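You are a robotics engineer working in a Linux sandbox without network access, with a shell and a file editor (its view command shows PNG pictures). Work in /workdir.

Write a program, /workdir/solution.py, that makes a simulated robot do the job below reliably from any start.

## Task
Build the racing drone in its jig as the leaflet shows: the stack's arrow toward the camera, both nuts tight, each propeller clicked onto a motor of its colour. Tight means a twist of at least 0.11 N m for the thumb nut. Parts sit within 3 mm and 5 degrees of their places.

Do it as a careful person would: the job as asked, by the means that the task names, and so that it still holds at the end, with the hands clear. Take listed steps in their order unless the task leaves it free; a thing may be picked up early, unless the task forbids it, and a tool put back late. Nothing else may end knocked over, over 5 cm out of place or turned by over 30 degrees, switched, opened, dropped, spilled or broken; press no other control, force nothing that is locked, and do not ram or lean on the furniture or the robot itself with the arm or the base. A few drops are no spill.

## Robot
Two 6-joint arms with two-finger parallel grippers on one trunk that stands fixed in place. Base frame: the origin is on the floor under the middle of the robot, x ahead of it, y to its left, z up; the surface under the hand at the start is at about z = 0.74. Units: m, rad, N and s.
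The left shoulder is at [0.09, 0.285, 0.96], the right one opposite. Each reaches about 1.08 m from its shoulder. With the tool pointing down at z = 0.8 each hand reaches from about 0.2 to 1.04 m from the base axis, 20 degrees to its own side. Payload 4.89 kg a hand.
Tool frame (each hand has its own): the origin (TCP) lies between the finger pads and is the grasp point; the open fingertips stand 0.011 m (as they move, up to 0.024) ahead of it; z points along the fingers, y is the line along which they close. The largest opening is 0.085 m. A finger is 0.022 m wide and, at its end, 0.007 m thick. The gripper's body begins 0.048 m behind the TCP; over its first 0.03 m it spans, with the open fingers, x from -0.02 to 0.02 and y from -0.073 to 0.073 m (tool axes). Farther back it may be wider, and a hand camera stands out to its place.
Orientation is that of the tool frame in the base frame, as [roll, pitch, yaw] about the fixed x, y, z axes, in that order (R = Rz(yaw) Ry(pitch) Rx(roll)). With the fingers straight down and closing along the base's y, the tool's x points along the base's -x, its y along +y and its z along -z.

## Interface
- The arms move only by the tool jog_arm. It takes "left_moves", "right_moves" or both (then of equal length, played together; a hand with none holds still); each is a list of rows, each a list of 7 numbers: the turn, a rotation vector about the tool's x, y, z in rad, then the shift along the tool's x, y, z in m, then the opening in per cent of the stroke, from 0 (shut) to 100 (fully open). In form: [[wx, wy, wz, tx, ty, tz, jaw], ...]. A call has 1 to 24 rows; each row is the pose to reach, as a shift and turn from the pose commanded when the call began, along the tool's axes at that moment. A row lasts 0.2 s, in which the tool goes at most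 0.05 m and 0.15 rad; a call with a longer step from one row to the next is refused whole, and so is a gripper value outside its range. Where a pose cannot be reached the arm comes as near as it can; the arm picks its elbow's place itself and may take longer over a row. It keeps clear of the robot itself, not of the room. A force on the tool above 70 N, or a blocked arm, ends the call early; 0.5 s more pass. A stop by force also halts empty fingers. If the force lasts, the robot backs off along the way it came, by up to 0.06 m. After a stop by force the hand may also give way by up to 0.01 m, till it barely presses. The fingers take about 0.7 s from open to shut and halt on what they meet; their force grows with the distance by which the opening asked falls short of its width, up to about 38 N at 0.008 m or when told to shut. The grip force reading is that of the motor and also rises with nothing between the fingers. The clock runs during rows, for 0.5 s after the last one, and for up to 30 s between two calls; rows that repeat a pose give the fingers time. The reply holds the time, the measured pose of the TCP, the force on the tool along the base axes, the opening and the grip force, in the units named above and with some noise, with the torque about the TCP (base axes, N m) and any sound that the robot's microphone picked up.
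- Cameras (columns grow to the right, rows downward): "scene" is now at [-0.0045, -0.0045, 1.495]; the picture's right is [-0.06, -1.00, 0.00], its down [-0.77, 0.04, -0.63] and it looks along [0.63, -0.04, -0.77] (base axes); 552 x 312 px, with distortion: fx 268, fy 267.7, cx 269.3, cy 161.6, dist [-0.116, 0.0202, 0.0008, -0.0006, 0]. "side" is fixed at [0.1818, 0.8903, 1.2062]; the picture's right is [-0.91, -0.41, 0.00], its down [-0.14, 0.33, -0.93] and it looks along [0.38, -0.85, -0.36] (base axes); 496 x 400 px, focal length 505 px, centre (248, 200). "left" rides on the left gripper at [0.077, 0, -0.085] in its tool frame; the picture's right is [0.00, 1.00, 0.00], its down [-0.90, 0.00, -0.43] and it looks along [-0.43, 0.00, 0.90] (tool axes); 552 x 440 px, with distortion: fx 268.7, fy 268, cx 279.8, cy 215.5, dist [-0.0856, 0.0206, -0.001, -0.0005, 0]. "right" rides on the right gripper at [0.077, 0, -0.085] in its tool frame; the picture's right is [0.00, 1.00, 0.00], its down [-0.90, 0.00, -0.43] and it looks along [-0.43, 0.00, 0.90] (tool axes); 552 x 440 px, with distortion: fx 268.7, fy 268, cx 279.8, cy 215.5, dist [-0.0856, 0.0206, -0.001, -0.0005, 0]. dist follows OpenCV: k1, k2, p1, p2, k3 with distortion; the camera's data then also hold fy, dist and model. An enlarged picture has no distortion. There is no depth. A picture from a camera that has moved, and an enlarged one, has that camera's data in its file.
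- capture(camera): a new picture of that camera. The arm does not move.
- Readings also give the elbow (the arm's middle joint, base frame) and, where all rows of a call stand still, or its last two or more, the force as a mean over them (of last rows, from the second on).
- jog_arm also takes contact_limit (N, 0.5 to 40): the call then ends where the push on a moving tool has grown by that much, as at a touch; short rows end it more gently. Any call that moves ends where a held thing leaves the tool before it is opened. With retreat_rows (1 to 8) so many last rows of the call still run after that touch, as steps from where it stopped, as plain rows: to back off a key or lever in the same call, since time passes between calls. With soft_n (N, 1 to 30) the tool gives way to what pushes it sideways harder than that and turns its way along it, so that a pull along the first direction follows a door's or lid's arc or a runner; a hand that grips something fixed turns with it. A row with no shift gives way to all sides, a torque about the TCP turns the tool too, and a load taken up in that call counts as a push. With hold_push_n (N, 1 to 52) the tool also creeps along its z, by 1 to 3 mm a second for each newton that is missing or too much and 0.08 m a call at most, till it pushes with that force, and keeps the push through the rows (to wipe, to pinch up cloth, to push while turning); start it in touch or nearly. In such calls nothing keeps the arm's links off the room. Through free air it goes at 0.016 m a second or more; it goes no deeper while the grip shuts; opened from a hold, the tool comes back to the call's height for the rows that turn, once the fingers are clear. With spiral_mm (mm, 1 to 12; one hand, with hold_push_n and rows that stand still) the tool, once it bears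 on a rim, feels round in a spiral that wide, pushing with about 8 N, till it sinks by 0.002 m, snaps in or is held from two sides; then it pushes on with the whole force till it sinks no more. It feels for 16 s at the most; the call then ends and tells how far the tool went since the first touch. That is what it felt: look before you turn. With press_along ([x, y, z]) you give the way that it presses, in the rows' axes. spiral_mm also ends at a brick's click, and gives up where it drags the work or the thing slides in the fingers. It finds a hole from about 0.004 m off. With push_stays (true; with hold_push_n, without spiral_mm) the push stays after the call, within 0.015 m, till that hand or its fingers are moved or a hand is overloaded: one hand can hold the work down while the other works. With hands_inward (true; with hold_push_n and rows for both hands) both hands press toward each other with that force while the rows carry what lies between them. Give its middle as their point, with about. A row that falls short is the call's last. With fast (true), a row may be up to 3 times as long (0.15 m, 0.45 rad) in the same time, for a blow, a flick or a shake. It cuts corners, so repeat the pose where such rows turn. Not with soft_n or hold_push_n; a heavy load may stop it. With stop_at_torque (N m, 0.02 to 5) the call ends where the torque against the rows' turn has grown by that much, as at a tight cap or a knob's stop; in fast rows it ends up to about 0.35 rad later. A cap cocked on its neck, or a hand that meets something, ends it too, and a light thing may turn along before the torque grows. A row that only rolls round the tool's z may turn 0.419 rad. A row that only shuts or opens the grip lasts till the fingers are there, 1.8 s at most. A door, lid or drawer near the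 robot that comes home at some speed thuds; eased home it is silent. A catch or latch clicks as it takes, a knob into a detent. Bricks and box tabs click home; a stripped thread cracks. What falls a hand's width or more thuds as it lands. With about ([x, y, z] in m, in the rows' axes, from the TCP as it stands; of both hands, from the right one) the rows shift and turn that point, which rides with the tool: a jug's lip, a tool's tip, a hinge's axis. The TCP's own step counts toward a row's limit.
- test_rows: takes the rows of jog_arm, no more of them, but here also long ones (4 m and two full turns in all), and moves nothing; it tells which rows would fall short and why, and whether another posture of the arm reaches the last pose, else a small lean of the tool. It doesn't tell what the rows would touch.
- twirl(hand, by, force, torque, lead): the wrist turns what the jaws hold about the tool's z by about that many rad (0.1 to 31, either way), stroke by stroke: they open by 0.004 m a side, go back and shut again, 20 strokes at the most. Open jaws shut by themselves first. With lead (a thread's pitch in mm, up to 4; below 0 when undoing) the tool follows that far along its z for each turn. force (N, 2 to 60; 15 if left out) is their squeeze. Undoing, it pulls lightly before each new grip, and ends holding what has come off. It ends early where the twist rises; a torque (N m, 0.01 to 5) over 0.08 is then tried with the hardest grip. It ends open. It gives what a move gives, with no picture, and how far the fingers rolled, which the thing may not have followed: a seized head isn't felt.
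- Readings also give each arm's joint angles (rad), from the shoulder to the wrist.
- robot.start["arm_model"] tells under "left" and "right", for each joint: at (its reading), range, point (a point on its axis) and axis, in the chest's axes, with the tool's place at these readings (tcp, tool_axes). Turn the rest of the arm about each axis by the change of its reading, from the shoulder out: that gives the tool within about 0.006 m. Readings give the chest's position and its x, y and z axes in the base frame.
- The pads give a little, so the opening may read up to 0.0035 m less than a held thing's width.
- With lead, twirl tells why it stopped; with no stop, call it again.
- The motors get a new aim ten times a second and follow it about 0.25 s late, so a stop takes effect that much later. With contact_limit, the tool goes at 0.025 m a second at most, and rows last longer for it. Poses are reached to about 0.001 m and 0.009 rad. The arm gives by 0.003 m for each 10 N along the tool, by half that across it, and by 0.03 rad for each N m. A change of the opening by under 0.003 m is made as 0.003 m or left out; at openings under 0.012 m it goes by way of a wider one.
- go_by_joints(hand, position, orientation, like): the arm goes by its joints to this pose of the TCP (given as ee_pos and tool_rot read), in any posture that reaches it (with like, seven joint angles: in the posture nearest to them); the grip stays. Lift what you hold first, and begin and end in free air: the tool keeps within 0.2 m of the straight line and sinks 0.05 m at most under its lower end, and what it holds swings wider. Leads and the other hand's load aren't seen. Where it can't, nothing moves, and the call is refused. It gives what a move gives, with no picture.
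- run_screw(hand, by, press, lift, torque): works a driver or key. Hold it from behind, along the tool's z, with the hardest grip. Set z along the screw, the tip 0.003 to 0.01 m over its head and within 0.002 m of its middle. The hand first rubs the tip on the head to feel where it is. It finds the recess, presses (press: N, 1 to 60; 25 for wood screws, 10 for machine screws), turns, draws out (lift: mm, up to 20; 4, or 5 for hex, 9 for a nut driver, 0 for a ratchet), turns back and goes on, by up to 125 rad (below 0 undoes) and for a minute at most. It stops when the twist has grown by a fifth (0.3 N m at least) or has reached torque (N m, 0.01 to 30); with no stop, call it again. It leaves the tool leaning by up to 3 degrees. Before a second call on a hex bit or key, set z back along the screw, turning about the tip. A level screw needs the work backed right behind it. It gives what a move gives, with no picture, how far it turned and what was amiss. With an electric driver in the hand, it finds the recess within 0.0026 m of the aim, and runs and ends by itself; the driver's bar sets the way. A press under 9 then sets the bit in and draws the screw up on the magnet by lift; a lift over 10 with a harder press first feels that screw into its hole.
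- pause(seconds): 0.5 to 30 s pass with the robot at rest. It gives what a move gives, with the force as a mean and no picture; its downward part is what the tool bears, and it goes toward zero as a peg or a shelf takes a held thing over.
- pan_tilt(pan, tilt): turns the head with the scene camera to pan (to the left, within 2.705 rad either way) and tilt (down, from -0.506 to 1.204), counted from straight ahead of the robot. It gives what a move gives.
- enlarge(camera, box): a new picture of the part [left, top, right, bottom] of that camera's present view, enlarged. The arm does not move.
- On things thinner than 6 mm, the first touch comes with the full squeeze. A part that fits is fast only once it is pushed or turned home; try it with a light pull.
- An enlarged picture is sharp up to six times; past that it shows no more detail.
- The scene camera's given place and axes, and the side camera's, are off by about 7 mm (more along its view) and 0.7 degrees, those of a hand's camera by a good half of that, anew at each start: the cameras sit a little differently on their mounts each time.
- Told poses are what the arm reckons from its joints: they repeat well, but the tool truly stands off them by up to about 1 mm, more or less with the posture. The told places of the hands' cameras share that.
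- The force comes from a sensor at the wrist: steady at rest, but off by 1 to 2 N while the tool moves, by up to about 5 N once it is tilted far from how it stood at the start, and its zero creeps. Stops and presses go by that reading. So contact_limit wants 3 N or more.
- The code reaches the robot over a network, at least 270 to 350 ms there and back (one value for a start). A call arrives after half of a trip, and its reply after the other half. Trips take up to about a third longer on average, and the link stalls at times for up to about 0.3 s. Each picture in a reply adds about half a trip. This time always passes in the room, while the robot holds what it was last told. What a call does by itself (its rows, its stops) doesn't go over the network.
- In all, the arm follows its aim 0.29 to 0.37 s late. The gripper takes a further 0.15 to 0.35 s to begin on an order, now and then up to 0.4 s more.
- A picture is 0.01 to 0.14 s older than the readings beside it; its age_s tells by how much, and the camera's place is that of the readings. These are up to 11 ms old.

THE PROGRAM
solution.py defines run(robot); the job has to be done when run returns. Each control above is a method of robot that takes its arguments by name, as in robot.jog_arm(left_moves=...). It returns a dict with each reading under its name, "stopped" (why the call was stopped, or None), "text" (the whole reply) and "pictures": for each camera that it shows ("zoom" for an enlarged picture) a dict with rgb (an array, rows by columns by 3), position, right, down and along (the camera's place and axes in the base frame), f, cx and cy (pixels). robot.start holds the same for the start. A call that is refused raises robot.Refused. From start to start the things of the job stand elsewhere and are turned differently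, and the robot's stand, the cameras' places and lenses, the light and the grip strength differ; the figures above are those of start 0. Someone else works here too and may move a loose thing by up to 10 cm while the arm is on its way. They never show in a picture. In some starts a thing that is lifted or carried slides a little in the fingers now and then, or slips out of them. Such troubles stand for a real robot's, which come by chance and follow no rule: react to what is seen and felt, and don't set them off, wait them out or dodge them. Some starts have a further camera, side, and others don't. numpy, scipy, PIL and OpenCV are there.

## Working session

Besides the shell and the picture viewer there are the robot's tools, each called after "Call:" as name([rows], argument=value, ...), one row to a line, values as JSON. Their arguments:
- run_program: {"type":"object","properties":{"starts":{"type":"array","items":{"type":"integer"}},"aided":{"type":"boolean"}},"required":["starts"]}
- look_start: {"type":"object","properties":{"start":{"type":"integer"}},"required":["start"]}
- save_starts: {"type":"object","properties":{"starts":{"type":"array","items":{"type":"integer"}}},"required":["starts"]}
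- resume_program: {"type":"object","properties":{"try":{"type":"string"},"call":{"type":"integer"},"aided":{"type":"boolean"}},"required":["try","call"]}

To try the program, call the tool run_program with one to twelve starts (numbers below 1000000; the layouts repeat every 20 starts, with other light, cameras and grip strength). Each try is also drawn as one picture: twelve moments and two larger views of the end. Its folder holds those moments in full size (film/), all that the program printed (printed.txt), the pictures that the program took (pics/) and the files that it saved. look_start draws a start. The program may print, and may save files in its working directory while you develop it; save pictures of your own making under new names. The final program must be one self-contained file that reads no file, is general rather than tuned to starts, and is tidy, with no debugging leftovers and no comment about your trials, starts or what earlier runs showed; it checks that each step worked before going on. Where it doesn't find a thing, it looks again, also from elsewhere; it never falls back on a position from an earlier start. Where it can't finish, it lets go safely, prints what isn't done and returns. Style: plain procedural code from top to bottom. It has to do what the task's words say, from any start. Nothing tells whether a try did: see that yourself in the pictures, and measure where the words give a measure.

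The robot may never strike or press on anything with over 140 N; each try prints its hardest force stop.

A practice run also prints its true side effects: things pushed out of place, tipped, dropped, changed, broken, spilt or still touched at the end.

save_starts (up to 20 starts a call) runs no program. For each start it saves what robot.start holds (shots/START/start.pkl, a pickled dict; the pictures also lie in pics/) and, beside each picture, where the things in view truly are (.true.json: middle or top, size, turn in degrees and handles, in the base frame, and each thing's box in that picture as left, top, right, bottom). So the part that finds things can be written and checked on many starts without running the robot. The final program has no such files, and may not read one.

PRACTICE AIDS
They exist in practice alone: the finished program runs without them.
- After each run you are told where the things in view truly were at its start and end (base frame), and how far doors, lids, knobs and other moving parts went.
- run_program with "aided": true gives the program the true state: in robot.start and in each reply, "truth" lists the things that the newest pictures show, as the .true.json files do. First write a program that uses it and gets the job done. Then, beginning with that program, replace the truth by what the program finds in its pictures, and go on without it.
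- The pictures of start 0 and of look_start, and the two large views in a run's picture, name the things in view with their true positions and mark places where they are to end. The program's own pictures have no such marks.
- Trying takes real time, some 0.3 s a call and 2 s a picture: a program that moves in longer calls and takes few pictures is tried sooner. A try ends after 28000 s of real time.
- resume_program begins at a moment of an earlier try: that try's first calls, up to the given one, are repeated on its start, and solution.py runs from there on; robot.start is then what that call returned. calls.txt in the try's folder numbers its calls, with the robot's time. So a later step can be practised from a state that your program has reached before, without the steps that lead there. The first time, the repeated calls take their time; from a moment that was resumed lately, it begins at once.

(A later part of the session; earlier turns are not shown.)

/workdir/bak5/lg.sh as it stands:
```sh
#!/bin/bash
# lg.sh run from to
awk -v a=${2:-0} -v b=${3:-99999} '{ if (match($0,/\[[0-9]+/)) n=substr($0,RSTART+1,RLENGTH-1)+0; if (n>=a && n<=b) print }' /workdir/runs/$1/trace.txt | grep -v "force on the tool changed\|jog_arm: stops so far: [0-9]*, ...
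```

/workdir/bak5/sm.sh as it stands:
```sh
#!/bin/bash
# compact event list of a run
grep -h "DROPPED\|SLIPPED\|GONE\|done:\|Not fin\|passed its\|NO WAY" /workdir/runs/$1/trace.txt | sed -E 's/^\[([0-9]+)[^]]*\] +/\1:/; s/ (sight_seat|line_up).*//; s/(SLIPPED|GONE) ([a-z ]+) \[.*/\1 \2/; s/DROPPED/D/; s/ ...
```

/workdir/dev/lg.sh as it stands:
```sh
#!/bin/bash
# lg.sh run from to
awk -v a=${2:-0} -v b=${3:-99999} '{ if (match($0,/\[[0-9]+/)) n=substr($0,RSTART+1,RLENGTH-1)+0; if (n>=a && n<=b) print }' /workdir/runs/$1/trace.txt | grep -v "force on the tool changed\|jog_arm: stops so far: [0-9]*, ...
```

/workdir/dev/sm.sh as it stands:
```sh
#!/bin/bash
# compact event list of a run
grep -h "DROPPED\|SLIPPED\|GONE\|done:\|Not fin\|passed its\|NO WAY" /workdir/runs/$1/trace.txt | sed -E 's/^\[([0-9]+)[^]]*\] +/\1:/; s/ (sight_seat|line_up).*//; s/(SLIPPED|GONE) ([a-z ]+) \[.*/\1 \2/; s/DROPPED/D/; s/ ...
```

Call:
run_program(starts=[61,62,63,64,65,67,68,72,73,75,66,70])

```text
start 61: the program ran to its end; ended at 1095 s after 258 calls; force stops 0; side effects: none; picture: runs/019_start61/film.png
truly, at the start (base frame, m): red motor arm middle [0.369, 0.288, 0.756], turned -101.0 degrees; blue motor arm middle [0.622, 0.461, 0.756], turned -97.0 degrees; red motor arm middle [0.62, 0.345, 0.756], turned -177.0 degrees; blue motor arm middle [0.544, 0.228, 0.756], turned 111.0 degrees; mid plate middle [0.553, -0.171, 0.766], turned 3.0 degrees; top plate middle [0.633, -0.264, 0.754], turned 175.0 degrees; flight stack middle [0.493, 0.369, 0.746], turned 62.0 degrees; flight camera middle [0.396, 0.176, 0.751], turned 134.0 degrees; red racing propeller middle [0.299, -0.222, 0.761], turned 108.0 degrees; blue racing propeller middle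 [0.385, -0.201, 0.761], turned 101.0 degrees; red racing propeller middle [0.342, -0.211, 0.761], turned 106.0 degrees; blue racing propeller middle [0.427, -0.191, 0.761], turned 104.0 degrees; thumb nut middle [0.286, -0.022, 0.746], turned -80.0 degrees; thumb nut middle [0.293, 0.304, 0.746], turned -103.0 degrees; bottom plate middle [0.472, 0.015, 0.776], turned -90.0 degrees; racing drone leaflet middle [0.744, 0.058, 0.873], turned -90.0 degrees
truly, at the end (base frame, m): red motor arm middle [0.531, -0.039, 0.771], turned -45.0 degrees; blue motor arm middle [0.423, -0.039, 0.771], turned -135.0 degrees; red motor arm middle [0.487, 0.016, 0.758], turned 115.0 degrees; blue motor arm middle [0.531, 0.069, 0.772], turned 45.0 degrees; mid plate middle [0.436, -0.369, 0.754], turned 4.0 degrees; top plate middle [0.633, -0.264, 0.754], turned 175.0 degrees; flight stack middle [0.493, 0.369, 0.746], turned 62.0 degrees; flight camera middle [0.396, 0.176, 0.751], turned 134.0 degrees; red racing propeller middle [0.299, -0.222, 0.761], turned 108.0 degrees; blue racing propeller middle [0.385, -0.201, 0.761], turned 101.0 degrees; red racing propeller middle [0.342, -0.211, 0.761], turned 106.0 degrees; blue racing propeller middle [0.427, -0.191, 0.761], turned 104.0 degrees; thumb nut middle [0.286, -0.022, 0.746], turned -80.0 degrees; thumb nut middle [0.293, 0.304, 0.746], turned -103.0 degrees; shirt tub middle [0.432, -0.765, 0.782], turned -180.0 degrees; plate rest middle [0.586, -0.26, 0.746], turned -95.0 degrees
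Not finished: the red arm was not found. Still to fit: red arm, mid plate, stack, camera, top plate, nut, nut, red propeller, red propeller, blue propeller, blue propeller.
real 3277 cpu 1199 sim 1095.1 calls 258

start 62: the program ran to its end; ended at 664 s after 141 calls; force stops 0; side effects: none; picture: runs/019_start62/film.png
truly, at the start (base frame, m): red motor arm middle [0.651, 0.123, 0.756], turned -159.0 degrees; blue motor arm middle [0.449, 0.192, 0.756], turned -66.0 degrees; red motor arm middle [0.602, 0.026, 0.756], turned -155.0 degrees; blue motor arm middle [0.745, 0.252, 0.756], turned -90.0 degrees; mid plate middle [0.615, -0.248, 0.766], turned -119.0 degrees; top plate middle [0.713, -0.399, 0.754], turned 174.0 degrees; flight stack middle [0.644, 0.239, 0.746], turned -40.0 degrees; flight camera middle [0.57, 0.278, 0.751], turned -28.0 degrees; red racing propeller middle [0.408, -0.373, 0.761], turned 75.0 degrees; blue racing propeller middle [0.49, -0.403, 0.761], turned 68.0 degrees; red racing propeller middle [0.449, -0.388, 0.761], turned 73.0 degrees; blue racing propeller middle [0.532, -0.417, 0.761], turned 71.0 degrees; thumb nut middle [0.594, -0.302, 0.746], turned 13.0 degrees; thumb nut middle [0.728, -0.085, 0.746], turned -107.0 degrees; plate rest middle [0.667, -0.394, 0.746], turned -96.0 degrees; propeller stand middle [0.47, -0.395, 0.751], turned -109.0 degrees
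truly, at the end (base frame, m): red motor arm middle [0.651, 0.123, 0.756], turned -159.0 degrees; blue motor arm middle [0.486, -0.084, 0.75], turned -164.0 degrees; red motor arm middle [0.602, 0.026, 0.756], turned -155.0 degrees; blue motor arm middle [0.745, 0.252, 0.756], turned -90.0 degrees; mid plate middle [0.615, -0.248, 0.766], turned -119.0 degrees; top plate middle [0.713, -0.399, 0.754], turned 174.0 degrees; flight stack middle [0.644, 0.239, 0.746], turned -40.0 degrees; flight camera middle [0.57, 0.278, 0.751], turned -28.0 degrees; red racing propeller middle [0.408, -0.373, 0.761], turned 75.0 degrees; blue racing propeller middle [0.49, -0.403, 0.761], turned 68.0 degrees; red racing propeller middle [0.449, -0.388, 0.761], turned 73.0 degrees; blue racing propeller middle [0.532, -0.417, 0.761], turned 71.0 degrees; thumb nut middle [0.594, -0.302, 0.746], turned 13.0 degrees; thumb nut middle [0.728, -0.085, 0.746], turned -107.0 degrees; propeller stand middle [0.47, -0.395, 0.751], turned -109.0 degrees; plate rest middle [0.667, -0.394, 0.746], turned -96.0 degrees
Not finished: the blue arm was not found. Still to fit: red arm, red arm, blue arm, blue arm, mid plate, stack, camera, top plate, nut, nut, red propeller, red propeller, blue propeller, blue propeller.
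real 1895 cpu 561 sim 663.7 calls 141

start 63: the program ran to its end; ended at 1099 s after 494 calls; force stops 0; side effects: none; picture: runs/019_start63/film.png
truly, at the start (base frame, m): red motor arm middle [0.777, 0.315, 0.756], turned -130.0 degrees; blue motor arm middle [0.379, 0.153, 0.756], turned 96.0 degrees; red motor arm middle [0.636, 0.16, 0.756], turned 74.0 degrees; blue motor arm middle [0.506, 0.119, 0.756], turned -10.0 degrees; mid plate middle [0.67, -0.359, 0.766], turned 171.0 degrees; top plate middle [0.754, -0.375, 0.754], turned 171.0 degrees; flight stack middle [0.718, 0.073, 0.746], turned -72.0 degrees; flight camera middle [0.547, 0.319, 0.751], turned -39.0 degrees; red racing propeller middle [0.437, -0.345, 0.761], turned 95.0 degrees; blue racing propeller middle [0.525, -0.343, 0.761], turned 88.0 degrees; red racing propeller middle [0.481, -0.344, 0.761], turned 93.0 degrees; blue racing propeller middle [0.569, -0.342, 0.761], turned 91.0 degrees; thumb nut middle [0.406, -0.445, 0.746], turned -48.0 degrees; thumb nut middle [0.505, -0.436, 0.746], turned 139.0 degrees; propeller stand middle [0.503, -0.343, 0.751], turned -89.0 degrees; plate rest middle [0.707, -0.368, 0.746], turned -99.0 degrees
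truly, at the end (base frame, m): red motor arm middle [0.523, -0.032, 0.771], turned 136.0 degrees; blue motor arm middle [0.632, -0.031, 0.771], turned 45.0 degrees; red motor arm middle [0.632, -0.139, 0.771], turned -45.0 degrees; blue motor arm middle [0.524, -0.139, 0.771], turned -134.0 degrees; mid plate middle [0.575, -0.085, 0.775], turned -90.0 degrees; top plate middle [0.578, -0.085, 0.792], turned -90.0 degrees; flight stack middle [0.578, -0.085, 0.77], turned -90.0 degrees; flight camera middle [0.513, -0.085, 0.775], turned -90.0 degrees; red racing propeller middle [0.485, 0.004, 0.785], turned 137.0 degrees; blue racing propeller middle [0.488, -0.176, 0.785], turned -134.0 degrees; red racing propeller middle [0.668, -0.176, 0.785], turned 135.0 degrees; blue racing propeller middle [0.669, 0.005, 0.785], turned -134.0 degrees; thumb nut middle [0.617, -0.085, 0.802], turned 44.0 degrees; thumb nut middle [0.537, -0.085, 0.802], turned -66.0 degrees; shirt tub middle [0.532, -0.865, 0.782], turned -180.0 degrees; propeller stand middle [0.503, -0.343, 0.751], turned -89.0 degrees
real 2551 cpu 202 sim 1099.3 calls 494

start 64: the program ran to its end; ended at 1881 s after 795 calls; force stops 0; side effects: none; picture: runs/019_start64/film.png
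truly, at the start (base frame, m): red motor arm middle [0.465, 0.213, 0.756], turned -101.0 degrees; blue motor arm middle [0.538, 0.381, 0.756], turned -104.0 degrees; red motor arm middle [0.599, 0.176, 0.756], turned -38.0 degrees; blue motor arm middle [0.745, 0.354, 0.756], turned -179.0 degrees; mid plate middle [0.631, -0.292, 0.766], turned 151.0 degrees; top plate middle [0.704, -0.335, 0.754], turned 151.0 degrees; flight stack middle [0.406, 0.374, 0.746], turned 13.0 degrees; flight camera middle [0.346, 0.091, 0.751], turned -179.0 degrees; red racing propeller middle [0.366, -0.256, 0.761], turned 76.0 degrees; blue racing propeller middle [0.45, -0.283, 0.761], turned 69.0 degrees; red racing propeller middle [0.408, -0.269, 0.761], turned 74.0 degrees; blue racing propeller middle [0.491, -0.297, 0.761], turned 72.0 degrees; thumb nut middle [0.335, -0.027, 0.746], turned -55.0 degrees; thumb nut middle [0.528, -0.364, 0.746], turned 144.0 degrees; bottom plate middle [0.522, -0.035, 0.776], turned -90.0 degrees; racing drone leaflet middle [0.783, 0.06, 0.873], turned -93.0 degrees
truly, at the end (base frame, m): red motor arm middle [0.473, 0.019, 0.771], turned 136.0 degrees; blue motor arm middle [0.472, -0.089, 0.771], turned -136.0 degrees; red motor arm middle [0.582, -0.089, 0.771], turned -44.0 degrees; blue motor arm middle [0.581, 0.019, 0.771], turned 46.0 degrees; mid plate middle [0.524, -0.035, 0.775], turned -90.0 degrees; top plate middle [0.527, -0.035, 0.792], turned 90.0 degrees; flight stack middle [0.528, -0.036, 0.77], turned -90.0 degrees; flight camera middle [0.464, -0.036, 0.775], turned -90.0 degrees; red racing propeller middle [0.436, 0.055, 0.785], turned 135.0 degrees; blue racing propeller middle [0.595, -0.08, 0.76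], turned 9.0 degrees; red racing propeller middle [0.619, -0.125, 0.785], turned -44.0 degrees; blue racing propeller middle [0.435, -0.125, 0.785], turned 43.0 degrees; thumb nut middle [0.567, -0.035, 0.802], turned -36.0 degrees; thumb nut middle [0.487, -0.035, 0.802], turned -100.0 degrees; shirt tub middle [0.482, -0.815, 0.782], turned -180.0 degrees; propeller stand middle [0.429, -0.276, 0.751], turned -108.0 degrees
Not finished: the blue propeller could not be picked up. Still to fit: blue propeller.
real 4357 cpu 614 sim 1880.8 calls 795

start 65: the program ran to its end; ended at 1621 s after 713 calls; force stops 0; side effects: none; picture: runs/019_start65/film.png
truly, at the start (base frame, m): red motor arm middle [0.544, 0.3, 0.756], turned 162.0 degrees; blue motor arm middle [0.392, 0.153, 0.756], turned 90.0 degrees; red motor arm middle [0.351, 0.316, 0.756], turned -167.0 degrees; blue motor arm middle [0.447, 0.161, 0.756], turned 96.0 degrees; mid plate middle [0.579, -0.368, 0.766], turned -180.0 degrees; top plate middle [0.664, -0.371, 0.754], turned -180.0 degrees; flight stack middle [0.321, 0.164, 0.746], turned -90.0 degrees; flight camera middle [0.551, 0.15, 0.751], turned -93.0 degrees; red racing propeller middle [0.347, -0.412, 0.761], turned 109.0 degrees; blue racing propeller middle [0.432, -0.39, 0.761], turned 102.0 degrees; red racing propeller middle [0.39, -0.401, 0.761], turned 107.0 degrees; blue racing propeller middle [0.475, -0.379, 0.761], turned 105.0 degrees; thumb nut middle [0.471, 0.059, 0.746], turned -59.0 degrees; thumb nut middle [0.569, -0.263, 0.746], turned 85.0 degrees; racing drone leaflet middle [0.712, -0.04, 0.873], turned -91.0 degrees; bottom plate middle [0.472, -0.085, 0.776], turned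 -90.0 degrees
truly, at the end (base frame, m): red motor arm middle [0.532, -0.139, 0.771], turned -44.0 degrees; blue motor arm middle [0.423, -0.139, 0.771], turned -135.0 degrees; red motor arm middle [0.422, -0.032, 0.771], turned 136.0 degrees; blue motor arm middle [0.53, -0.03, 0.771], turned 46.0 degrees; mid plate middle [0.475, -0.086, 0.775], turned -90.0 degrees; top plate middle [0.477, -0.085, 0.792], turned 90.0 degrees; flight stack middle [0.478, -0.086, 0.77], turned -90.0 degrees; flight camera middle [0.414, -0.086, 0.775], turned -90.0 degrees; red racing propeller middle [0.569, -0.174, 0.785], turned 137.0 degrees; blue racing propeller middle [0.566, 0.007, 0.785], turned -134.0 degrees; red racing propeller middle [0.385, 0.003, 0.785], turned -43.0 degrees; blue racing propeller middle [0.387, -0.176, 0.785], turned -129.0 degrees; thumb nut middle [0.517, -0.085, 0.802], turned -10.0 degrees; thumb nut middle [0.437, -0.085, 0.802], turned -78.0 degrees; propeller stand middle [0.41, -0.396, 0.751], turned -75.0 degrees; shirt tub middle [0.432, -0.865, 0.782], turned -180.0 degrees
real 3472 cpu 375 sim 1621.2 calls 713

start 67: the program ran to its end; ended at 2405 s after 647 calls; force stops 0; side effects: none; picture: runs/019_start67/film.png
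truly, at the start (base frame, m): red motor arm middle [0.651, 0.314, 0.756], turned -17.0 degrees; blue motor arm middle [0.359, 0.331, 0.756], turned 171.0 degrees; red motor arm middle [0.501, 0.188, 0.756], turned 70.0 degrees; blue motor arm middle [0.323, 0.215, 0.756], turned -105.0 degrees; mid plate middle [0.594, -0.348, 0.766], turned -2.0 degrees; top plate middle [0.702, -0.309, 0.754], turned 175.0 degrees; flight stack middle [0.594, 0.229, 0.746], turned -90.0 degrees; flight camera middle [0.407, 0.248, 0.751], turned 89.0 degrees; red racing propeller middle [0.329, -0.295, 0.761], turned 87.0 degrees; blue racing propeller middle [0.416, -0.306, 0.761], turned 80.0 degrees; red racing propeller middle [0.372, -0.3, 0.761], turned 85.0 degrees; blue racing propeller middle [0.46, -0.311, 0.761], turned 83.0 degrees; thumb nut middle [0.309, -0.073, 0.746], turned 46.0 degrees; thumb nut middle [0.306, -0.111, 0.746], turned 4.0 degrees; bottom plate middle [0.472, -0.035, 0.776], turned -90.0 degrees; racing drone leaflet middle [0.761, 0.015, 0.873], turned -90.0 degrees
truly, at the end (base frame, m): red motor arm middle [0.53, -0.09, 0.771], turned -46.0 degrees; blue motor arm middle [0.531, 0.019, 0.771], turned 44.0 degrees; red motor arm middle [0.422, 0.019, 0.771], turned 135.0 degrees; blue motor arm middle [0.423, -0.09, 0.771], turned -134.0 degrees; mid plate middle [0.474, -0.035, 0.775], turned -90.0 degrees; top plate middle [0.477, -0.035, 0.792], turned 90.0 degrees; flight stack middle [0.477, -0.035, 0.77], turned -90.0 degrees; flight camera middle [0.413, -0.036, 0.775], turned -90.0 degrees; red racing propeller middle [0.329, -0.295, 0.761], turned 87.0 degrees; blue racing propeller middle [0.416, -0.306, 0.761], turned 80.0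 degrees; red racing propeller middle [0.372, -0.3, 0.761], turned 85.0 degrees; blue racing propeller middle [0.46, -0.311, 0.761], turned 83.0 degrees; thumb nut middle [0.517, -0.035, 0.802], turned 70.0 degrees; thumb nut middle [0.437, -0.035, 0.802], turned 23.0 degrees; bottom plate middle [0.471, -0.035, 0.776], turned -90.0 degrees; racing drone leaflet middle [0.761, 0.015, 0.873], turned -90.0 degrees
  ~~~~~~^^^^^^^^^^^^^
  File "solution.py", line 1466, in let_go
    rise(world, hand)
    ~~~~^^^^^^^^^^^^^
  File "solution.py", line 988, in rise
    return jog(hand, between(hand, hand["aim"], clear, 0.008) + between(hand, clear, top, 0.025))
  File "solution.py", line 1953, in jog
    return _jog(hand, poses, **o)
  File "solution.py", line 865, in jog
    reply = hand["robot"].jog_arm(**rows_for(hand, batch), **options)
  File "solution.py", line 1902, in call
    if s.t > s.limit: raise RuntimeError("watchdog")
                      ^^^^^^^^^^^^^^^^^^^^^^^^^^^^^^
RuntimeError: watchdog

real 5753 cpu 1772 sim 2404.8 calls 647

start 68: the program ran to its end; ended at 1046 s after 465 calls; force stops 0; side effects: none; picture: runs/019_start68/film.png
truly, at the start (base frame, m): red motor arm middle [0.391, 0.072, 0.756], turned 49.0 degrees; blue motor arm middle [0.49, 0.327, 0.756], turned -42.0 degrees; red motor arm middle [0.581, 0.136, 0.756], turned 83.0 degrees; blue motor arm middle [0.509, 0.148, 0.756], turned 94.0 degrees; mid plate middle [0.663, -0.087, 0.763], turned -8.0 degrees; top plate middle [0.675, -0.355, 0.754], turned 178.0 degrees; flight stack middle [0.661, 0.32, 0.746], turned 130.0 degrees; flight camera middle [0.673, 0.064, 0.751], turned 12.0 degrees; red racing propeller middle [0.362, -0.307, 0.761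], turned 79.0 degrees; blue racing propeller middle [0.447, -0.329, 0.761], turned 72.0 degrees; red racing propeller middle [0.404, -0.318, 0.761], turned 77.0 degrees; blue racing propeller middle [0.489, -0.34, 0.761], turned 75.0 degrees; thumb nut middle [0.35, -0.192, 0.746], turned -38.0 degrees; thumb nut middle [0.437, -0.457, 0.746], turned -142.0 degrees; plate rest middle [0.628, -0.353, 0.746], turned -92.0 degrees; racing drone leaflet middle [0.817, -0.031, 0.873], turned -90.0 degrees
truly, at the end (base frame, m): red motor arm middle [0.582, -0.138, 0.771], turned -45.0 degrees; blue motor arm middle [0.473, -0.138, 0.771], turned -135.0 degrees; red motor arm middle [0.473, -0.031, 0.771], turned 136.0 degrees; blue motor arm middle [0.582, -0.03, 0.771], turned 45.0 degrees; mid plate middle [0.525, -0.084, 0.775], turned -90.0 degrees; top plate middle [0.528, -0.085, 0.792], turned -90.0 degrees; flight stack middle [0.527, -0.085, 0.77], turned -90.0 degrees; flight camera middle [0.464, -0.085, 0.775], turned -90.0 degrees; red racing propeller middle [0.618, -0.174, 0.785], turned -44.0 degrees; blue racing propeller middle [0.619, 0.006, 0.785], turned 45.0 degrees; red racing propeller middle [0.436, 0.005, 0.785], turned -44.0 degrees; blue racing propeller middle [0.437, -0.174, 0.785], turned 45.0 degrees; thumb nut middle [0.567, -0.084, 0.802], turned 25.0 degrees; thumb nut middle [0.487, -0.084, 0.802], turned -67.0 degrees; shirt tub middle [0.482, -0.865, 0.782], turned -180.0 degrees; propeller stand middle [0.426, -0.323, 0.751], turned -105.0 degrees
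real 2489 cpu 230 sim 1045.6 calls 465

start 72: the program ran to its end; ended at 1827 s after 722 calls; force stops 0; side effects: none; picture: runs/019_start72/film.png
truly, at the start (base frame, m): red motor arm middle [0.344, 0.063, 0.756], turned 80.0 degrees; blue motor arm middle [0.357, 0.257, 0.756], turned -64.0 degrees; red motor arm middle [0.53, 0.126, 0.756], turned 87.0 degrees; blue motor arm middle [0.644, 0.253, 0.756], turned -158.0 degrees; mid plate middle [0.524, -0.323, 0.763], turned -173.0 degrees; top plate middle [0.636, -0.358, 0.754], turned -160.0 degrees; flight stack middle [0.611, 0.131, 0.746], turned -49.0 degrees; flight camera middle [0.615, 0.062, 0.751], turned -119.0 degrees; red racing propeller middle [0.315, -0.354, 0.761], turned 125.0 degrees; blue racing propeller middle [0.39, -0.308, 0.761], turned 118.0 degrees; red racing propeller middle [0.352, -0.331, 0.761], turned 123.0 degrees; blue racing propeller middle [0.428, -0.285, 0.761], turned 121.0 degrees; thumb nut middle [0.413, 0.12, 0.746], turned 171.0 degrees; thumb nut middle [0.349, 0.159, 0.746], turned -134.0 degrees; bottom plate middle [0.472, -0.085, 0.776], turned -90.0 degrees; racing drone leaflet middle [0.77, -0.058, 0.873], turned -90.0 degrees
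truly, at the end (base frame, m): red motor arm middle [0.425, -0.03, 0.771], turned 133.0 degrees; blue motor arm middle [0.423, -0.139, 0.771], turned -135.0 degrees; red motor arm middle [0.531, -0.139, 0.771], turned -45.0 degrees; blue motor arm middle [0.531, -0.031, 0.771], turned 45.0 degrees; mid plate middle [0.474, -0.085, 0.775], turned -90.0 degrees; top plate middle [0.477, -0.085, 0.792], turned -90.0 degrees; flight stack middle [0.477, -0.085, 0.77], turned -90.0 degrees; flight camera middle [0.413, -0.085, 0.775], turned -90.0 degrees; red racing propeller middle [0.567, -0.176, 0.785], turned 135.0 degrees; blue racing propeller middle [0.567, 0.006, 0.785], turned -149.0 degrees; red racing propeller middle [0.39, -0.021, 0.757], turned 148.0 degrees; blue racing propeller middle [0.386, -0.175, 0.785], turned -140.0 degrees; thumb nut middle [0.517, -0.085, 0.802], turned 144.0 degrees; thumb nut middle [0.437, -0.085, 0.802], turned -126.0 degrees; shirt tub middle [0.432, -0.865, 0.782], turned -180.0 degrees; plate rest middle [0.592, -0.374, 0.746], turned -70.0 degrees
Not finished: the red propeller could not be picked up. Still to fit: red propeller.
real 4107 cpu 711 sim 1826.6 calls 722

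start 73: the program ran to its end; ended at 1077 s after 526 calls; force stops 1, the hardest at 70 N; side effects: none; picture: runs/019_start73/film.png
truly, at the start (base frame, m): red motor arm middle [0.268, 0.09, 0.756], turned 98.0 degrees; blue motor arm middle [0.335, 0.227, 0.756], turned 22.0 degrees; red motor arm middle [0.445, 0.081, 0.756], turned -92.0 degrees; blue motor arm middle [0.355, 0.093, 0.756], turned 107.0 degrees; mid plate middle [0.264, -0.16, 0.761], turned -150.0 degrees; top plate middle [0.594, -0.413, 0.754], turned -160.0 degrees; flight stack middle [0.505, 0.071, 0.746], turned -27.0 degrees; flight camera middle [0.585, 0.159, 0.751], turned -40.0 degrees; red racing propeller middle [0.281, -0.418, 0.761], turned 72.0 degrees; blue racing propeller middle [0.363, -0.451, 0.761], turned 65.0 degrees; red racing propeller middle [0.322, -0.434, 0.761], turned 70.0 degrees; blue racing propeller middle [0.404, -0.467, 0.761], turned 68.0 degrees; thumb nut middle [0.482, -0.296, 0.746], turned -48.0 degrees; thumb nut middle [0.236, -0.297, 0.746], turned 143.0 degrees; plate rest middle [0.55, -0.429, 0.746], turned -70.0 degrees; racing drone leaflet middle [0.711, -0.085, 0.873], turned -90.0 degrees
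truly, at the end (base frame, m): red motor arm middle [0.373, -0.081, 0.771], turned 135.0 degrees; blue motor arm middle [0.374, -0.189, 0.771], turned -135.0 degrees; red motor arm middle [0.481, -0.189, 0.771], turned -45.0 degrees; blue motor arm middle [0.482, -0.081, 0.771], turned 44.0 degrees; mid plate middle [0.425, -0.135, 0.775], turned -90.0 degrees; top plate middle [0.427, -0.135, 0.792], turned 90.0 degrees; flight stack middle [0.428, -0.135, 0.77], turned -90.0 degrees; flight camera middle [0.363, -0.135, 0.775], turned -90.0 degrees; red racing propeller middle [0.518, -0.226, 0.785], turned -36.0 degrees; blue racing propeller middle [0.337, -0.225, 0.785], turned -135.0 degrees; red racing propeller middle [0.336, -0.045, 0.785], turned 135.0 degrees; blue racing propeller middle [0.519, -0.045, 0.785], turned -136.0 degrees; thumb nut middle [0.387, -0.135, 0.803], turned 24.0 degrees; thumb nut middle [0.467, -0.135, 0.802], turned 159.0 degrees; propeller stand middle [0.343, -0.443, 0.751], turned -112.0 degrees; plate rest middle [0.55, -0.429, 0.746], turned -70.0 degrees
real 2454 cpu 235 sim 1076.7 calls 526

start 75: the program ran to its end; ended at 1228 s after 472 calls; force stops 1, the hardest at 70 N; side effects: none; picture: runs/019_start75/film.png
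truly, at the start (base frame, m): red motor arm middle [0.385, 0.271, 0.756], turned 1.0 degrees; blue motor arm middle [0.649, 0.206, 0.756], turned 103.0 degrees; red motor arm middle [0.741, 0.376, 0.756], turned -172.0 degrees; blue motor arm middle [0.398, 0.195, 0.756], turned 25.0 degrees; mid plate middle [0.748, -0.278, 0.754], turned -171.0 degrees; top plate middle [0.664, -0.275, 0.754], turned -171.0 degrees; flight stack middle [0.616, 0.342, 0.746], turned -179.0 degrees; flight camera middle [0.577, 0.192, 0.751], turned -118.0 degrees; red racing propeller middle [0.372, -0.118, 0.761], turned 61.0 degrees; blue racing propeller middle [0.445, -0.166, 0.761], turned 54.0 degrees; red racing propeller middle [0.408, -0.142, 0.761], turned 59.0 degrees; blue racing propeller middle [0.482, -0.19, 0.761], turned 57.0 degrees; thumb nut middle [0.548, 0.256, 0.746], turned 42.0 degrees; thumb nut middle [0.525, 0.2, 0.746], turned 28.0 degrees; bottom plate middle [0.521, 0.015, 0.776], turned -90.0 degrees; propeller stand middle [0.427, -0.154, 0.751], turned -123.0 degrees
truly, at the end (base frame, m): red motor arm middle [0.581, -0.039, 0.771], turned -44.0 degrees; blue motor arm middle [0.581, 0.069, 0.771], turned 45.0 degrees; red motor arm middle [0.472, 0.068, 0.771], turned 136.0 degrees; blue motor arm middle [0.473, -0.039, 0.771], turned -135.0 degrees; mid plate middle [0.524, 0.014, 0.775], turned -90.0 degrees; top plate middle [0.526, 0.014, 0.792], turned -90.0 degrees; flight stack middle [0.527, 0.014, 0.77], turned -90.0 degrees; flight camera middle [0.462, 0.014, 0.775], turned -90.0 degrees; red racing propeller middle [0.372, -0.118, 0.761], turned 61.0 degrees; blue racing propeller middle [0.445, -0.166, 0.761], turned 54.0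 degrees; red racing propeller middle [0.386, -0.303, 0.745], turned 59.0 degrees; blue racing propeller middle [0.482, -0.19, 0.761], turned 57.0 degrees; thumb nut middle [0.548, 0.256, 0.746], turned 42.0 degrees; thumb nut middle [0.517, 0.05, 0.76], turned -1.0 degrees; shirt tub middle [0.482, -0.765, 0.782], turned -180.0 degrees; plate rest middle [0.617, -0.283, 0.746], turned -81.0 degrees
Not finished: the nut could not be picked up. Still to fit: nut, nut, red propeller, red propeller, blue propeller, blue propeller.
real 2756 cpu 470 sim 1227.9 calls 472

start 66: the program ran to its end; ended at 1577 s after 707 calls; force stops 0; side effects: none; picture: runs/019_start66/film.png
truly, at the start (base frame, m): red motor arm middle [0.338, 0.15, 0.756], turned 74.0 degrees; blue motor arm middle [0.401, 0.378, 0.756], turned -143.0 degrees; red motor arm middle [0.712, 0.343, 0.756], turned -118.0 degrees; blue motor arm middle [0.467, 0.201, 0.756], turned -50.0 degrees; mid plate middle [0.61, -0.358, 0.766], turned 42.0 degrees; top plate middle [0.677, -0.299, 0.754], turned -152.0 degrees; flight stack middle [0.356, 0.006, 0.746], turned -131.0 degrees; flight camera middle [0.586, 0.123, 0.751], turned -59.0 degrees; red racing propeller middle [0.367, -0.305, 0.761], turned 94.0 degrees; blue racing propeller middle [0.455, -0.305, 0.761], turned 87.0 degrees; red racing propeller middle [0.411, -0.305, 0.761], turned 92.0 degrees; blue racing propeller middle [0.499, -0.305, 0.761], turned 90.0 degrees; thumb nut middle [0.514, -0.201, 0.746], turned -50.0 degrees; thumb nut middle [0.656, 0.088, 0.746], turned -21.0 degrees; plate rest middle [0.636, -0.321, 0.746], turned -62.0 degrees; propeller stand middle [0.433, -0.305, 0.751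], turned -90.0 degrees
truly, at the end (base frame, m): red motor arm middle [0.581, -0.089, 0.771], turned -45.0 degrees; blue motor arm middle [0.582, 0.019, 0.771], turned 45.0 degrees; red motor arm middle [0.473, 0.019, 0.771], turned 136.0 degrees; blue motor arm middle [0.474, -0.089, 0.771], turned -134.0 degrees; mid plate middle [0.525, -0.034, 0.775], turned -90.0 degrees; top plate middle [0.527, -0.035, 0.792], turned -90.0 degrees; flight stack middle [0.528, -0.034, 0.77], turned -90.0 degrees; flight camera middle [0.464, -0.034, 0.775], turned -90.0 degrees; red racing propeller middle [0.436, 0.055, 0.785], turned -44.0 degrees; blue racing propeller middle [0.438, -0.126, 0.785], turned 46.0 degrees; red racing propeller middle [0.618, -0.125, 0.785], turned 135.0 degrees; blue racing propeller middle [0.618, 0.055, 0.785], turned 44.0 degrees; thumb nut middle [0.487, -0.035, 0.803], turned -35.0 degrees; thumb nut middle [0.567, -0.035, 0.802], turned -82.0 degrees; shirt tub middle [0.482, -0.815, 0.782], turned -180.0 degrees; propeller stand middle [0.433, -0.305, 0.751], turned -90.0 degrees
real 3472 cpu 268 sim 1577.3 calls 707

start 70: the program ran to its end; ended at 65 s after 25 calls; force stops 0; side effects: none; picture: runs/019_start70/film.png
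truly, at the start (base frame, m): red motor arm middle [0.533, 0.094, 0.756], turned 171.0 degrees; blue motor arm middle [0.457, 0.234, 0.756], turned 48.0 degrees; red motor arm middle [0.757, 0.271, 0.756], turned -106.0 degrees; blue motor arm middle [0.498, 0.027, 0.756], turned 0.0 degrees; mid plate middle [0.584, -0.267, 0.764], turned -75.0 degrees; top plate middle [0.714, -0.39, 0.754], turned -177.0 degrees; flight stack middle [0.652, 0.112, 0.746], turned -124.0 degrees; flight camera middle [0.67, 0.044, 0.751], turned -176.0 degrees; red racing propeller middle [0.421, -0.39, 0.761], turned 94.0 degrees; blue racing propeller middle [0.509, -0.39, 0.761], turned 87.0 degrees; red racing propeller middle [0.465, -0.39, 0.761], turned 92.0 degrees; blue racing propeller middle [0.553, -0.39, 0.761], turned 90.0 degrees; thumb nut middle [0.387, -0.18, 0.746], turned 29.0 degrees; thumb nut middle [0.387, -0.296, 0.746], turned 11.0 degrees; plate rest middle [0.667, -0.392, 0.746], turned -87.0 degrees; propeller stand middle [0.487, -0.39, 0.751], turned -90.0 degrees
truly, at the end (base frame, m): red motor arm middle [0.533, 0.094, 0.756], turned 171.0 degrees; blue motor arm middle [0.457, 0.234, 0.756], turned 48.0 degrees; red motor arm middle [0.757, 0.271, 0.756], turned -106.0 degrees; blue motor arm middle [0.498, 0.027, 0.756], turned 0.0 degrees; mid plate middle [0.584, -0.267, 0.764], turned -75.0 degrees; top plate middle [0.714, -0.39, 0.754], turned -177.0 degrees; flight stack middle [0.652, 0.112, 0.746], turned -124.0 degrees; flight camera middle [0.67, 0.044, 0.751], turned -176.0 degrees; red racing propeller middle [0.421, -0.39, 0.761], turned 94.0 degrees; blue racing propeller middle [0.509, -0.39, 0.761], turned 87.0 degrees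; red racing propeller middle [0.465, -0.39, 0.761], turned 92.0 degrees; blue racing propeller middle [0.553, -0.39, 0.761], turned 90.0 degrees; thumb nut middle [0.387, -0.18, 0.746], turned 29.0 degrees; thumb nut middle [0.387, -0.296, 0.746], turned 11.0 degrees; propeller stand middle [0.487, -0.39, 0.751], turned -90.0 degrees; plate rest middle [0.667, -0.392, 0.746], turned -87.0 degrees
Not finished: the jig could not be measured. Still to fit: all parts.
real 113 cpu 7 sim 65.0 calls 25
```

```bash
cd /workdir/dev; for s in 61 62 63 64 65 67 68 72 73 75 66; do echo -n "== $s: "; ./sm.sh 019_start$s; done; ./lg.sh 019_start70; sed -n '/^def find_bench/,/^def sweep/p' setup.py
```

```text
== 61: 52:+blue arm 97:+red arm 108:D blue arm 134:+blue arm 148:D red arm 257:END 
== 62: 47:D blue arm 140:END 
== 63: 47:+blue arm 70:+red arm 101:+blue arm 113:D red arm 160:+red arm 188:+mid 199:D stack 227:+stack 240:D camera 270:+camera 281:D top 309:+top 320:D nut 352:+nut 376:+nut 387:D blue prop 418:+blue prop 442:+red prop 467:+red prop 493:+blue prop 
== 64: 46:+blue arm 69:+red arm 95:+blue arm 106:D red arm 133:+red arm 147:D mid 177:+mid 202:+stack 226:D camera 233:+camera 259:+top 270:D nut 347:+nut 375:+nut 387:D blue prop 529:D red prop 609:+red prop 634:+red prop 645:D blue prop 675:+blue prop 702:NO WAY -0.04216813565059243 [ 0.6402 -0.0619  0.8051] 720:NO WAY -0.042144702130331224 [ 0.6407 -0.0618  0.8053] 728:NO WAY -0.041561658208018215 [ 0.641  -0.0619  0.8054] 794:END 
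== 65: 50:+blue arm 74:+red arm 97:+blue arm 108:D red arm 140:+red arm 154:D mid 206:+mid 230:+stack 253:+camera 282:+top 293:D nut 412:+nut 436:+nut 448:D blue prop 553:+blue prop 565:D red prop 646:+red prop 659:D red prop 687:+red prop 712:+blue prop 
== 67: 35:D blue arm 112:+blue arm 123:D red arm 152:+red arm 178:+blue arm 207:+red arm 221:D mid 253:+mid 278:+stack 305:+camera 318:D top 339:SLIPPED top 590:+top 601:D nut 629:+nut 
== 68: 47:+blue arm 97:+red arm 111:D blue arm 118:+blue arm 140:+red arm 154:D mid 185:+mid 201:D stack 230:+stack 241:D camera 270:+camera 282:D top 315:+top 339:+nut 365:+nut 390:+blue prop 414:+red prop 439:+red prop 464:+blue prop 
== 72: 49:+blue arm 63:D red arm 93:+red arm 105:D blue arm 168:+blue arm 180:D red arm 207:+red arm 224:D mid 256:+mid 280:+stack 307:+camera 331:+top 360:+nut 387:+nut 415:+blue prop 428:D red prop 574:+red prop 600:+blue prop 721:END 
== 73: 69:+blue arm 92:+red arm 116:+blue arm 144:+red arm 162:D mid 191:+mid 215:+stack 228:D camera 255:+camera 266:D top 293:+top 319:+nut 367:SLIPPED nut 415:+nut 438:+blue prop 462:+red prop 469:HIT 70 N  499:+red prop 525:+blue prop 
== 75: 51:D blue arm 81:+blue arm 105:+red arm 128:+blue arm 139:D red arm 168:+red arm 199:+mid 211:D stack 254:+stack 279:+camera 295:D top 326:+top 338:D nut 416:HIT 70 N  416:GONE nut 471:END 
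== 66: 35:D blue arm 62:+blue arm 85:+red arm 110:+blue arm 136:+red arm 150:D mid 178:+mid 190:D stack 276:SLIPPED stack 305:+stack 328:+camera 353:+top 366:D nut 397:+nut 421:+nut 433:D blue prop 518:+blue prop 529:D red prop 655:+red prop 681:+red prop 706:+blue prop 
[3 8s] jig right 0.55 0.93 [ 0.0057 -0.0041 -0.0036 0.5759 -0.1299 0.7619]
[6 17s] jig right 0.57 0.88 [-0.0091 -0.0054 -0.0051 0.582 -0.1392 0.7622]
[8 22s] jig right 0.5 0.82 [-0.0036 0.0095 0.0003 0.572 -0.1417 0.76 ]
[8 22s] fix [ -8.16 -1.58 -3.28 0.16 -0.6 11.19 577.42 -135.63 -1.75] rms 0.8
[15 36s] jig left 0.46 0.33 [-0.0154 0.0547 0.0128 0.5708 -0.1307 0.7501]
[18 45s] jig left 0.53 0.32 [-0.0034 -0.0125 -0.0023 0.5762 -0.1339 0.7554]
[20 50s] jig left 0.48 0.83 [ 0.0056 0.0024 0.0009 0.5743 -0.1277 0.76 ]
[22 54s] jig left 0.39 0.51 [ 0.0199 -0.0015 -0.003 0.5719 -0.1352 0.7594]
[24 59s] jig left 0.45 0.86 [ 0.005 -0.0045 0.0017 0.5794 -0.1302 0.7622]
[24 59s] Not finished: the jig could not be measured. Still to fit: all parts.
def find_bench(world, robot):
    """The rough places of the jig and the leaflet, from the head's camera."""
    picture = robot.start["pictures"]["scene"]
    for pan in (0, 0.35, -0.35, None):
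        view = make_view(picture)
        jigs = find(JIG, view, TABLE_HEIGHT + JIG_THICKNESS, (0.25, 0.9, -0.45, 0.45), JIG_YAWS, 6 * MM)
        if jigs and jigs[0][0] > 0.7:
            world["jig"] = at_height(jigs[0][1], TABLE_HEIGHT + JIG_THICKNESS)
            starts = turned(jigs[0][1] @ shift(0.2, 0, -JIG_THICKNESS), np.radians(np.arange(-9, 10, 3)))
            T = search(LEAFLET, starts, [view], 0.15, 5 * MM)[0]
            T, share = refine(LEAFLET, T, [view], (1e-3, 1e-3, 0.1, 0.01, 0.01, 0.002))
            if share > 0.5:
                world["leaflet"] = at_height(T, TABLE_HEIGHT)
                return
        if pan is not None:
            robot.pan_tilt(pan=pan, tilt=0.85)
            picture = robot.capture(camera="scene")["pictures"]["scene"]
    raise Unfinished("the jig and its leaflet were not found")


def calibrate(world, hand):
    """Look at the jig from several sides to learn how the hand's camera really sits. Returns the views."""
    rough, views, poses = world["jig"], [], []
    set_opening(hand, 0)
    for yaw, lean in ((1.3, 0), (-2.5, 0), (-0.5, 0.4), (0.4, 0), (-1.5, 0)):
        goal = (shift(*world["jig"][:3, 3]) @ turn(x=-hand["side"] * lean)
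                @ tool_pose(0, 0, 0.125, hand["side"] * yaw) @ shift(x=-0.015))
        travel(world, hand, goal)
        view = look(world, hand)
        for score, T in find(JIG, view, rough[2, 3], around(rough[:3, 3], 0.06), JIG_YAWS, 4 * MM)[:1]:
            T, share = refine(JIG, T, [view], (0.03, 0.03, 0.03, 0.01, 0.01, 0.01), (5, 3, 2, 1.4, 1, 0.8))
            print("jig", hand["name"], round(score, 2), round(share, 2), untwist(T).round(4))  # dev
            if share > 0.55:
                views.append(view)
                poses.append(T)
                world["jig"] = flat(*T[:2, 3], rough[2, 3], yaw_of(T))
        if len(views) == 3:
            break
    else:
        raise Unfinished("the jig could not be measured")
    corners = np.array([(0.1 * sx, 0.1 * sy, 0) for sx, sy in CORNERS])

    def misfit(v):
        pixels = [project({**view, "T": view["told"] @ twist(v[:6])}, apply(flat(*v[6:8], rough[2, 3], v[8]), corners))
                  - project(view, apply(T, corners)) for view, T in zip(views, poses)]
        return np.r_[np.ravel(pixels) / 0.3, v[:3] / 0.01, v[3:6] / 0.004]

    fit = least_squares(misfit, np.r_[np.zeros(6), world["jig"][:2, 3], yaw_of(world["jig"])], x_scale=MM)
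    hand["fix"], world["jig"] = twist(fit.x[:6]), flat(*fit.x[6:8], rough[2, 3], fit.x[8])
    print("fix", (fit.x * 1000).round(2), "rms", fit.fun[:-6].std().round(2))  # dev
    for view in views:
        view["T"] = view["told"] @ hand["fix"]
    return views


def sweep(world, hand, places):
```

```bash
cd /workdir/dev; ls; wc -l *.py; ls ../runs | tail -20
```

```text
ba.py
build.py
data.py
dbg.py
dump.py
e1.py
e2.py
e3.py
e4.py
ed.py
geo.py
job.py
job_old.py
lg.sh
lib0.py
m1.py
m2.py
m3.py
m4.py
m5.py
m6.py
m7.py
m8.py
m9.py
mont.py
motion.py
parts.py
pick.py
pics.py
pm.py
rp.py
seek.py
setup.py
show.py
sm.sh
t1.py
t10.py
t11.py
t12.py
t13.py
t14.py
t15.py
t2.py
t3.py
t4.py
t5.py
t6.py
t7.py
t8.py
t9.py
vision.py
wrap.py
x_drop.py
x_fall.py
x_flip.py
x_flip2.py
x_reach.py
    44 ba.py
    14 build.py
     8 data.py
    17 dbg.py
    26 dump.py
    21 e1.py
    40 e2.py
    36 e3.py
    12 e4.py
     4 ed.py
   314 geo.py
   271 job.py
   439 job_old.py
    52 lib0.py
    18 m1.py
    17 m2.py
    27 m3.py
    24 m4.py
     9 m5.py
     8 m6.py
    35 m7.py
    33 m8.py
    47 m9.py
    16 mont.py
   310 motion.py
   302 parts.py
   305 pick.py
     6 pics.py
    92 pm.py
    20 rp.py
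   161 seek.py
   124 setup.py
    10 show.py
    12 t1.py
    25 t10.py
    10 t11.py
    40 t12.py
    17 t13.py
    17 t14.py
    15 t15.py
    15 t2.py
    17 t3.py
    22 t4.py
    37 t5.py
    32 t6.py
    13 t7.py
    20 t8.py
    87 t9.py
    91 vision.py
    40 wrap.py
    39 x_drop.py
    45 x_fall.py
    10 x_flip.py
    15 x_flip2.py
    24 x_reach.py
  3505 total
017_start46
017_start49
017_start51
017_start57
018_start40
018_start46
018_start52
018_start56
019_start61
019_start62
019_start63
019_start64
019_start65
019_start66
019_start67
019_start68
019_start70
019_start72
019_start73
019_start75
```

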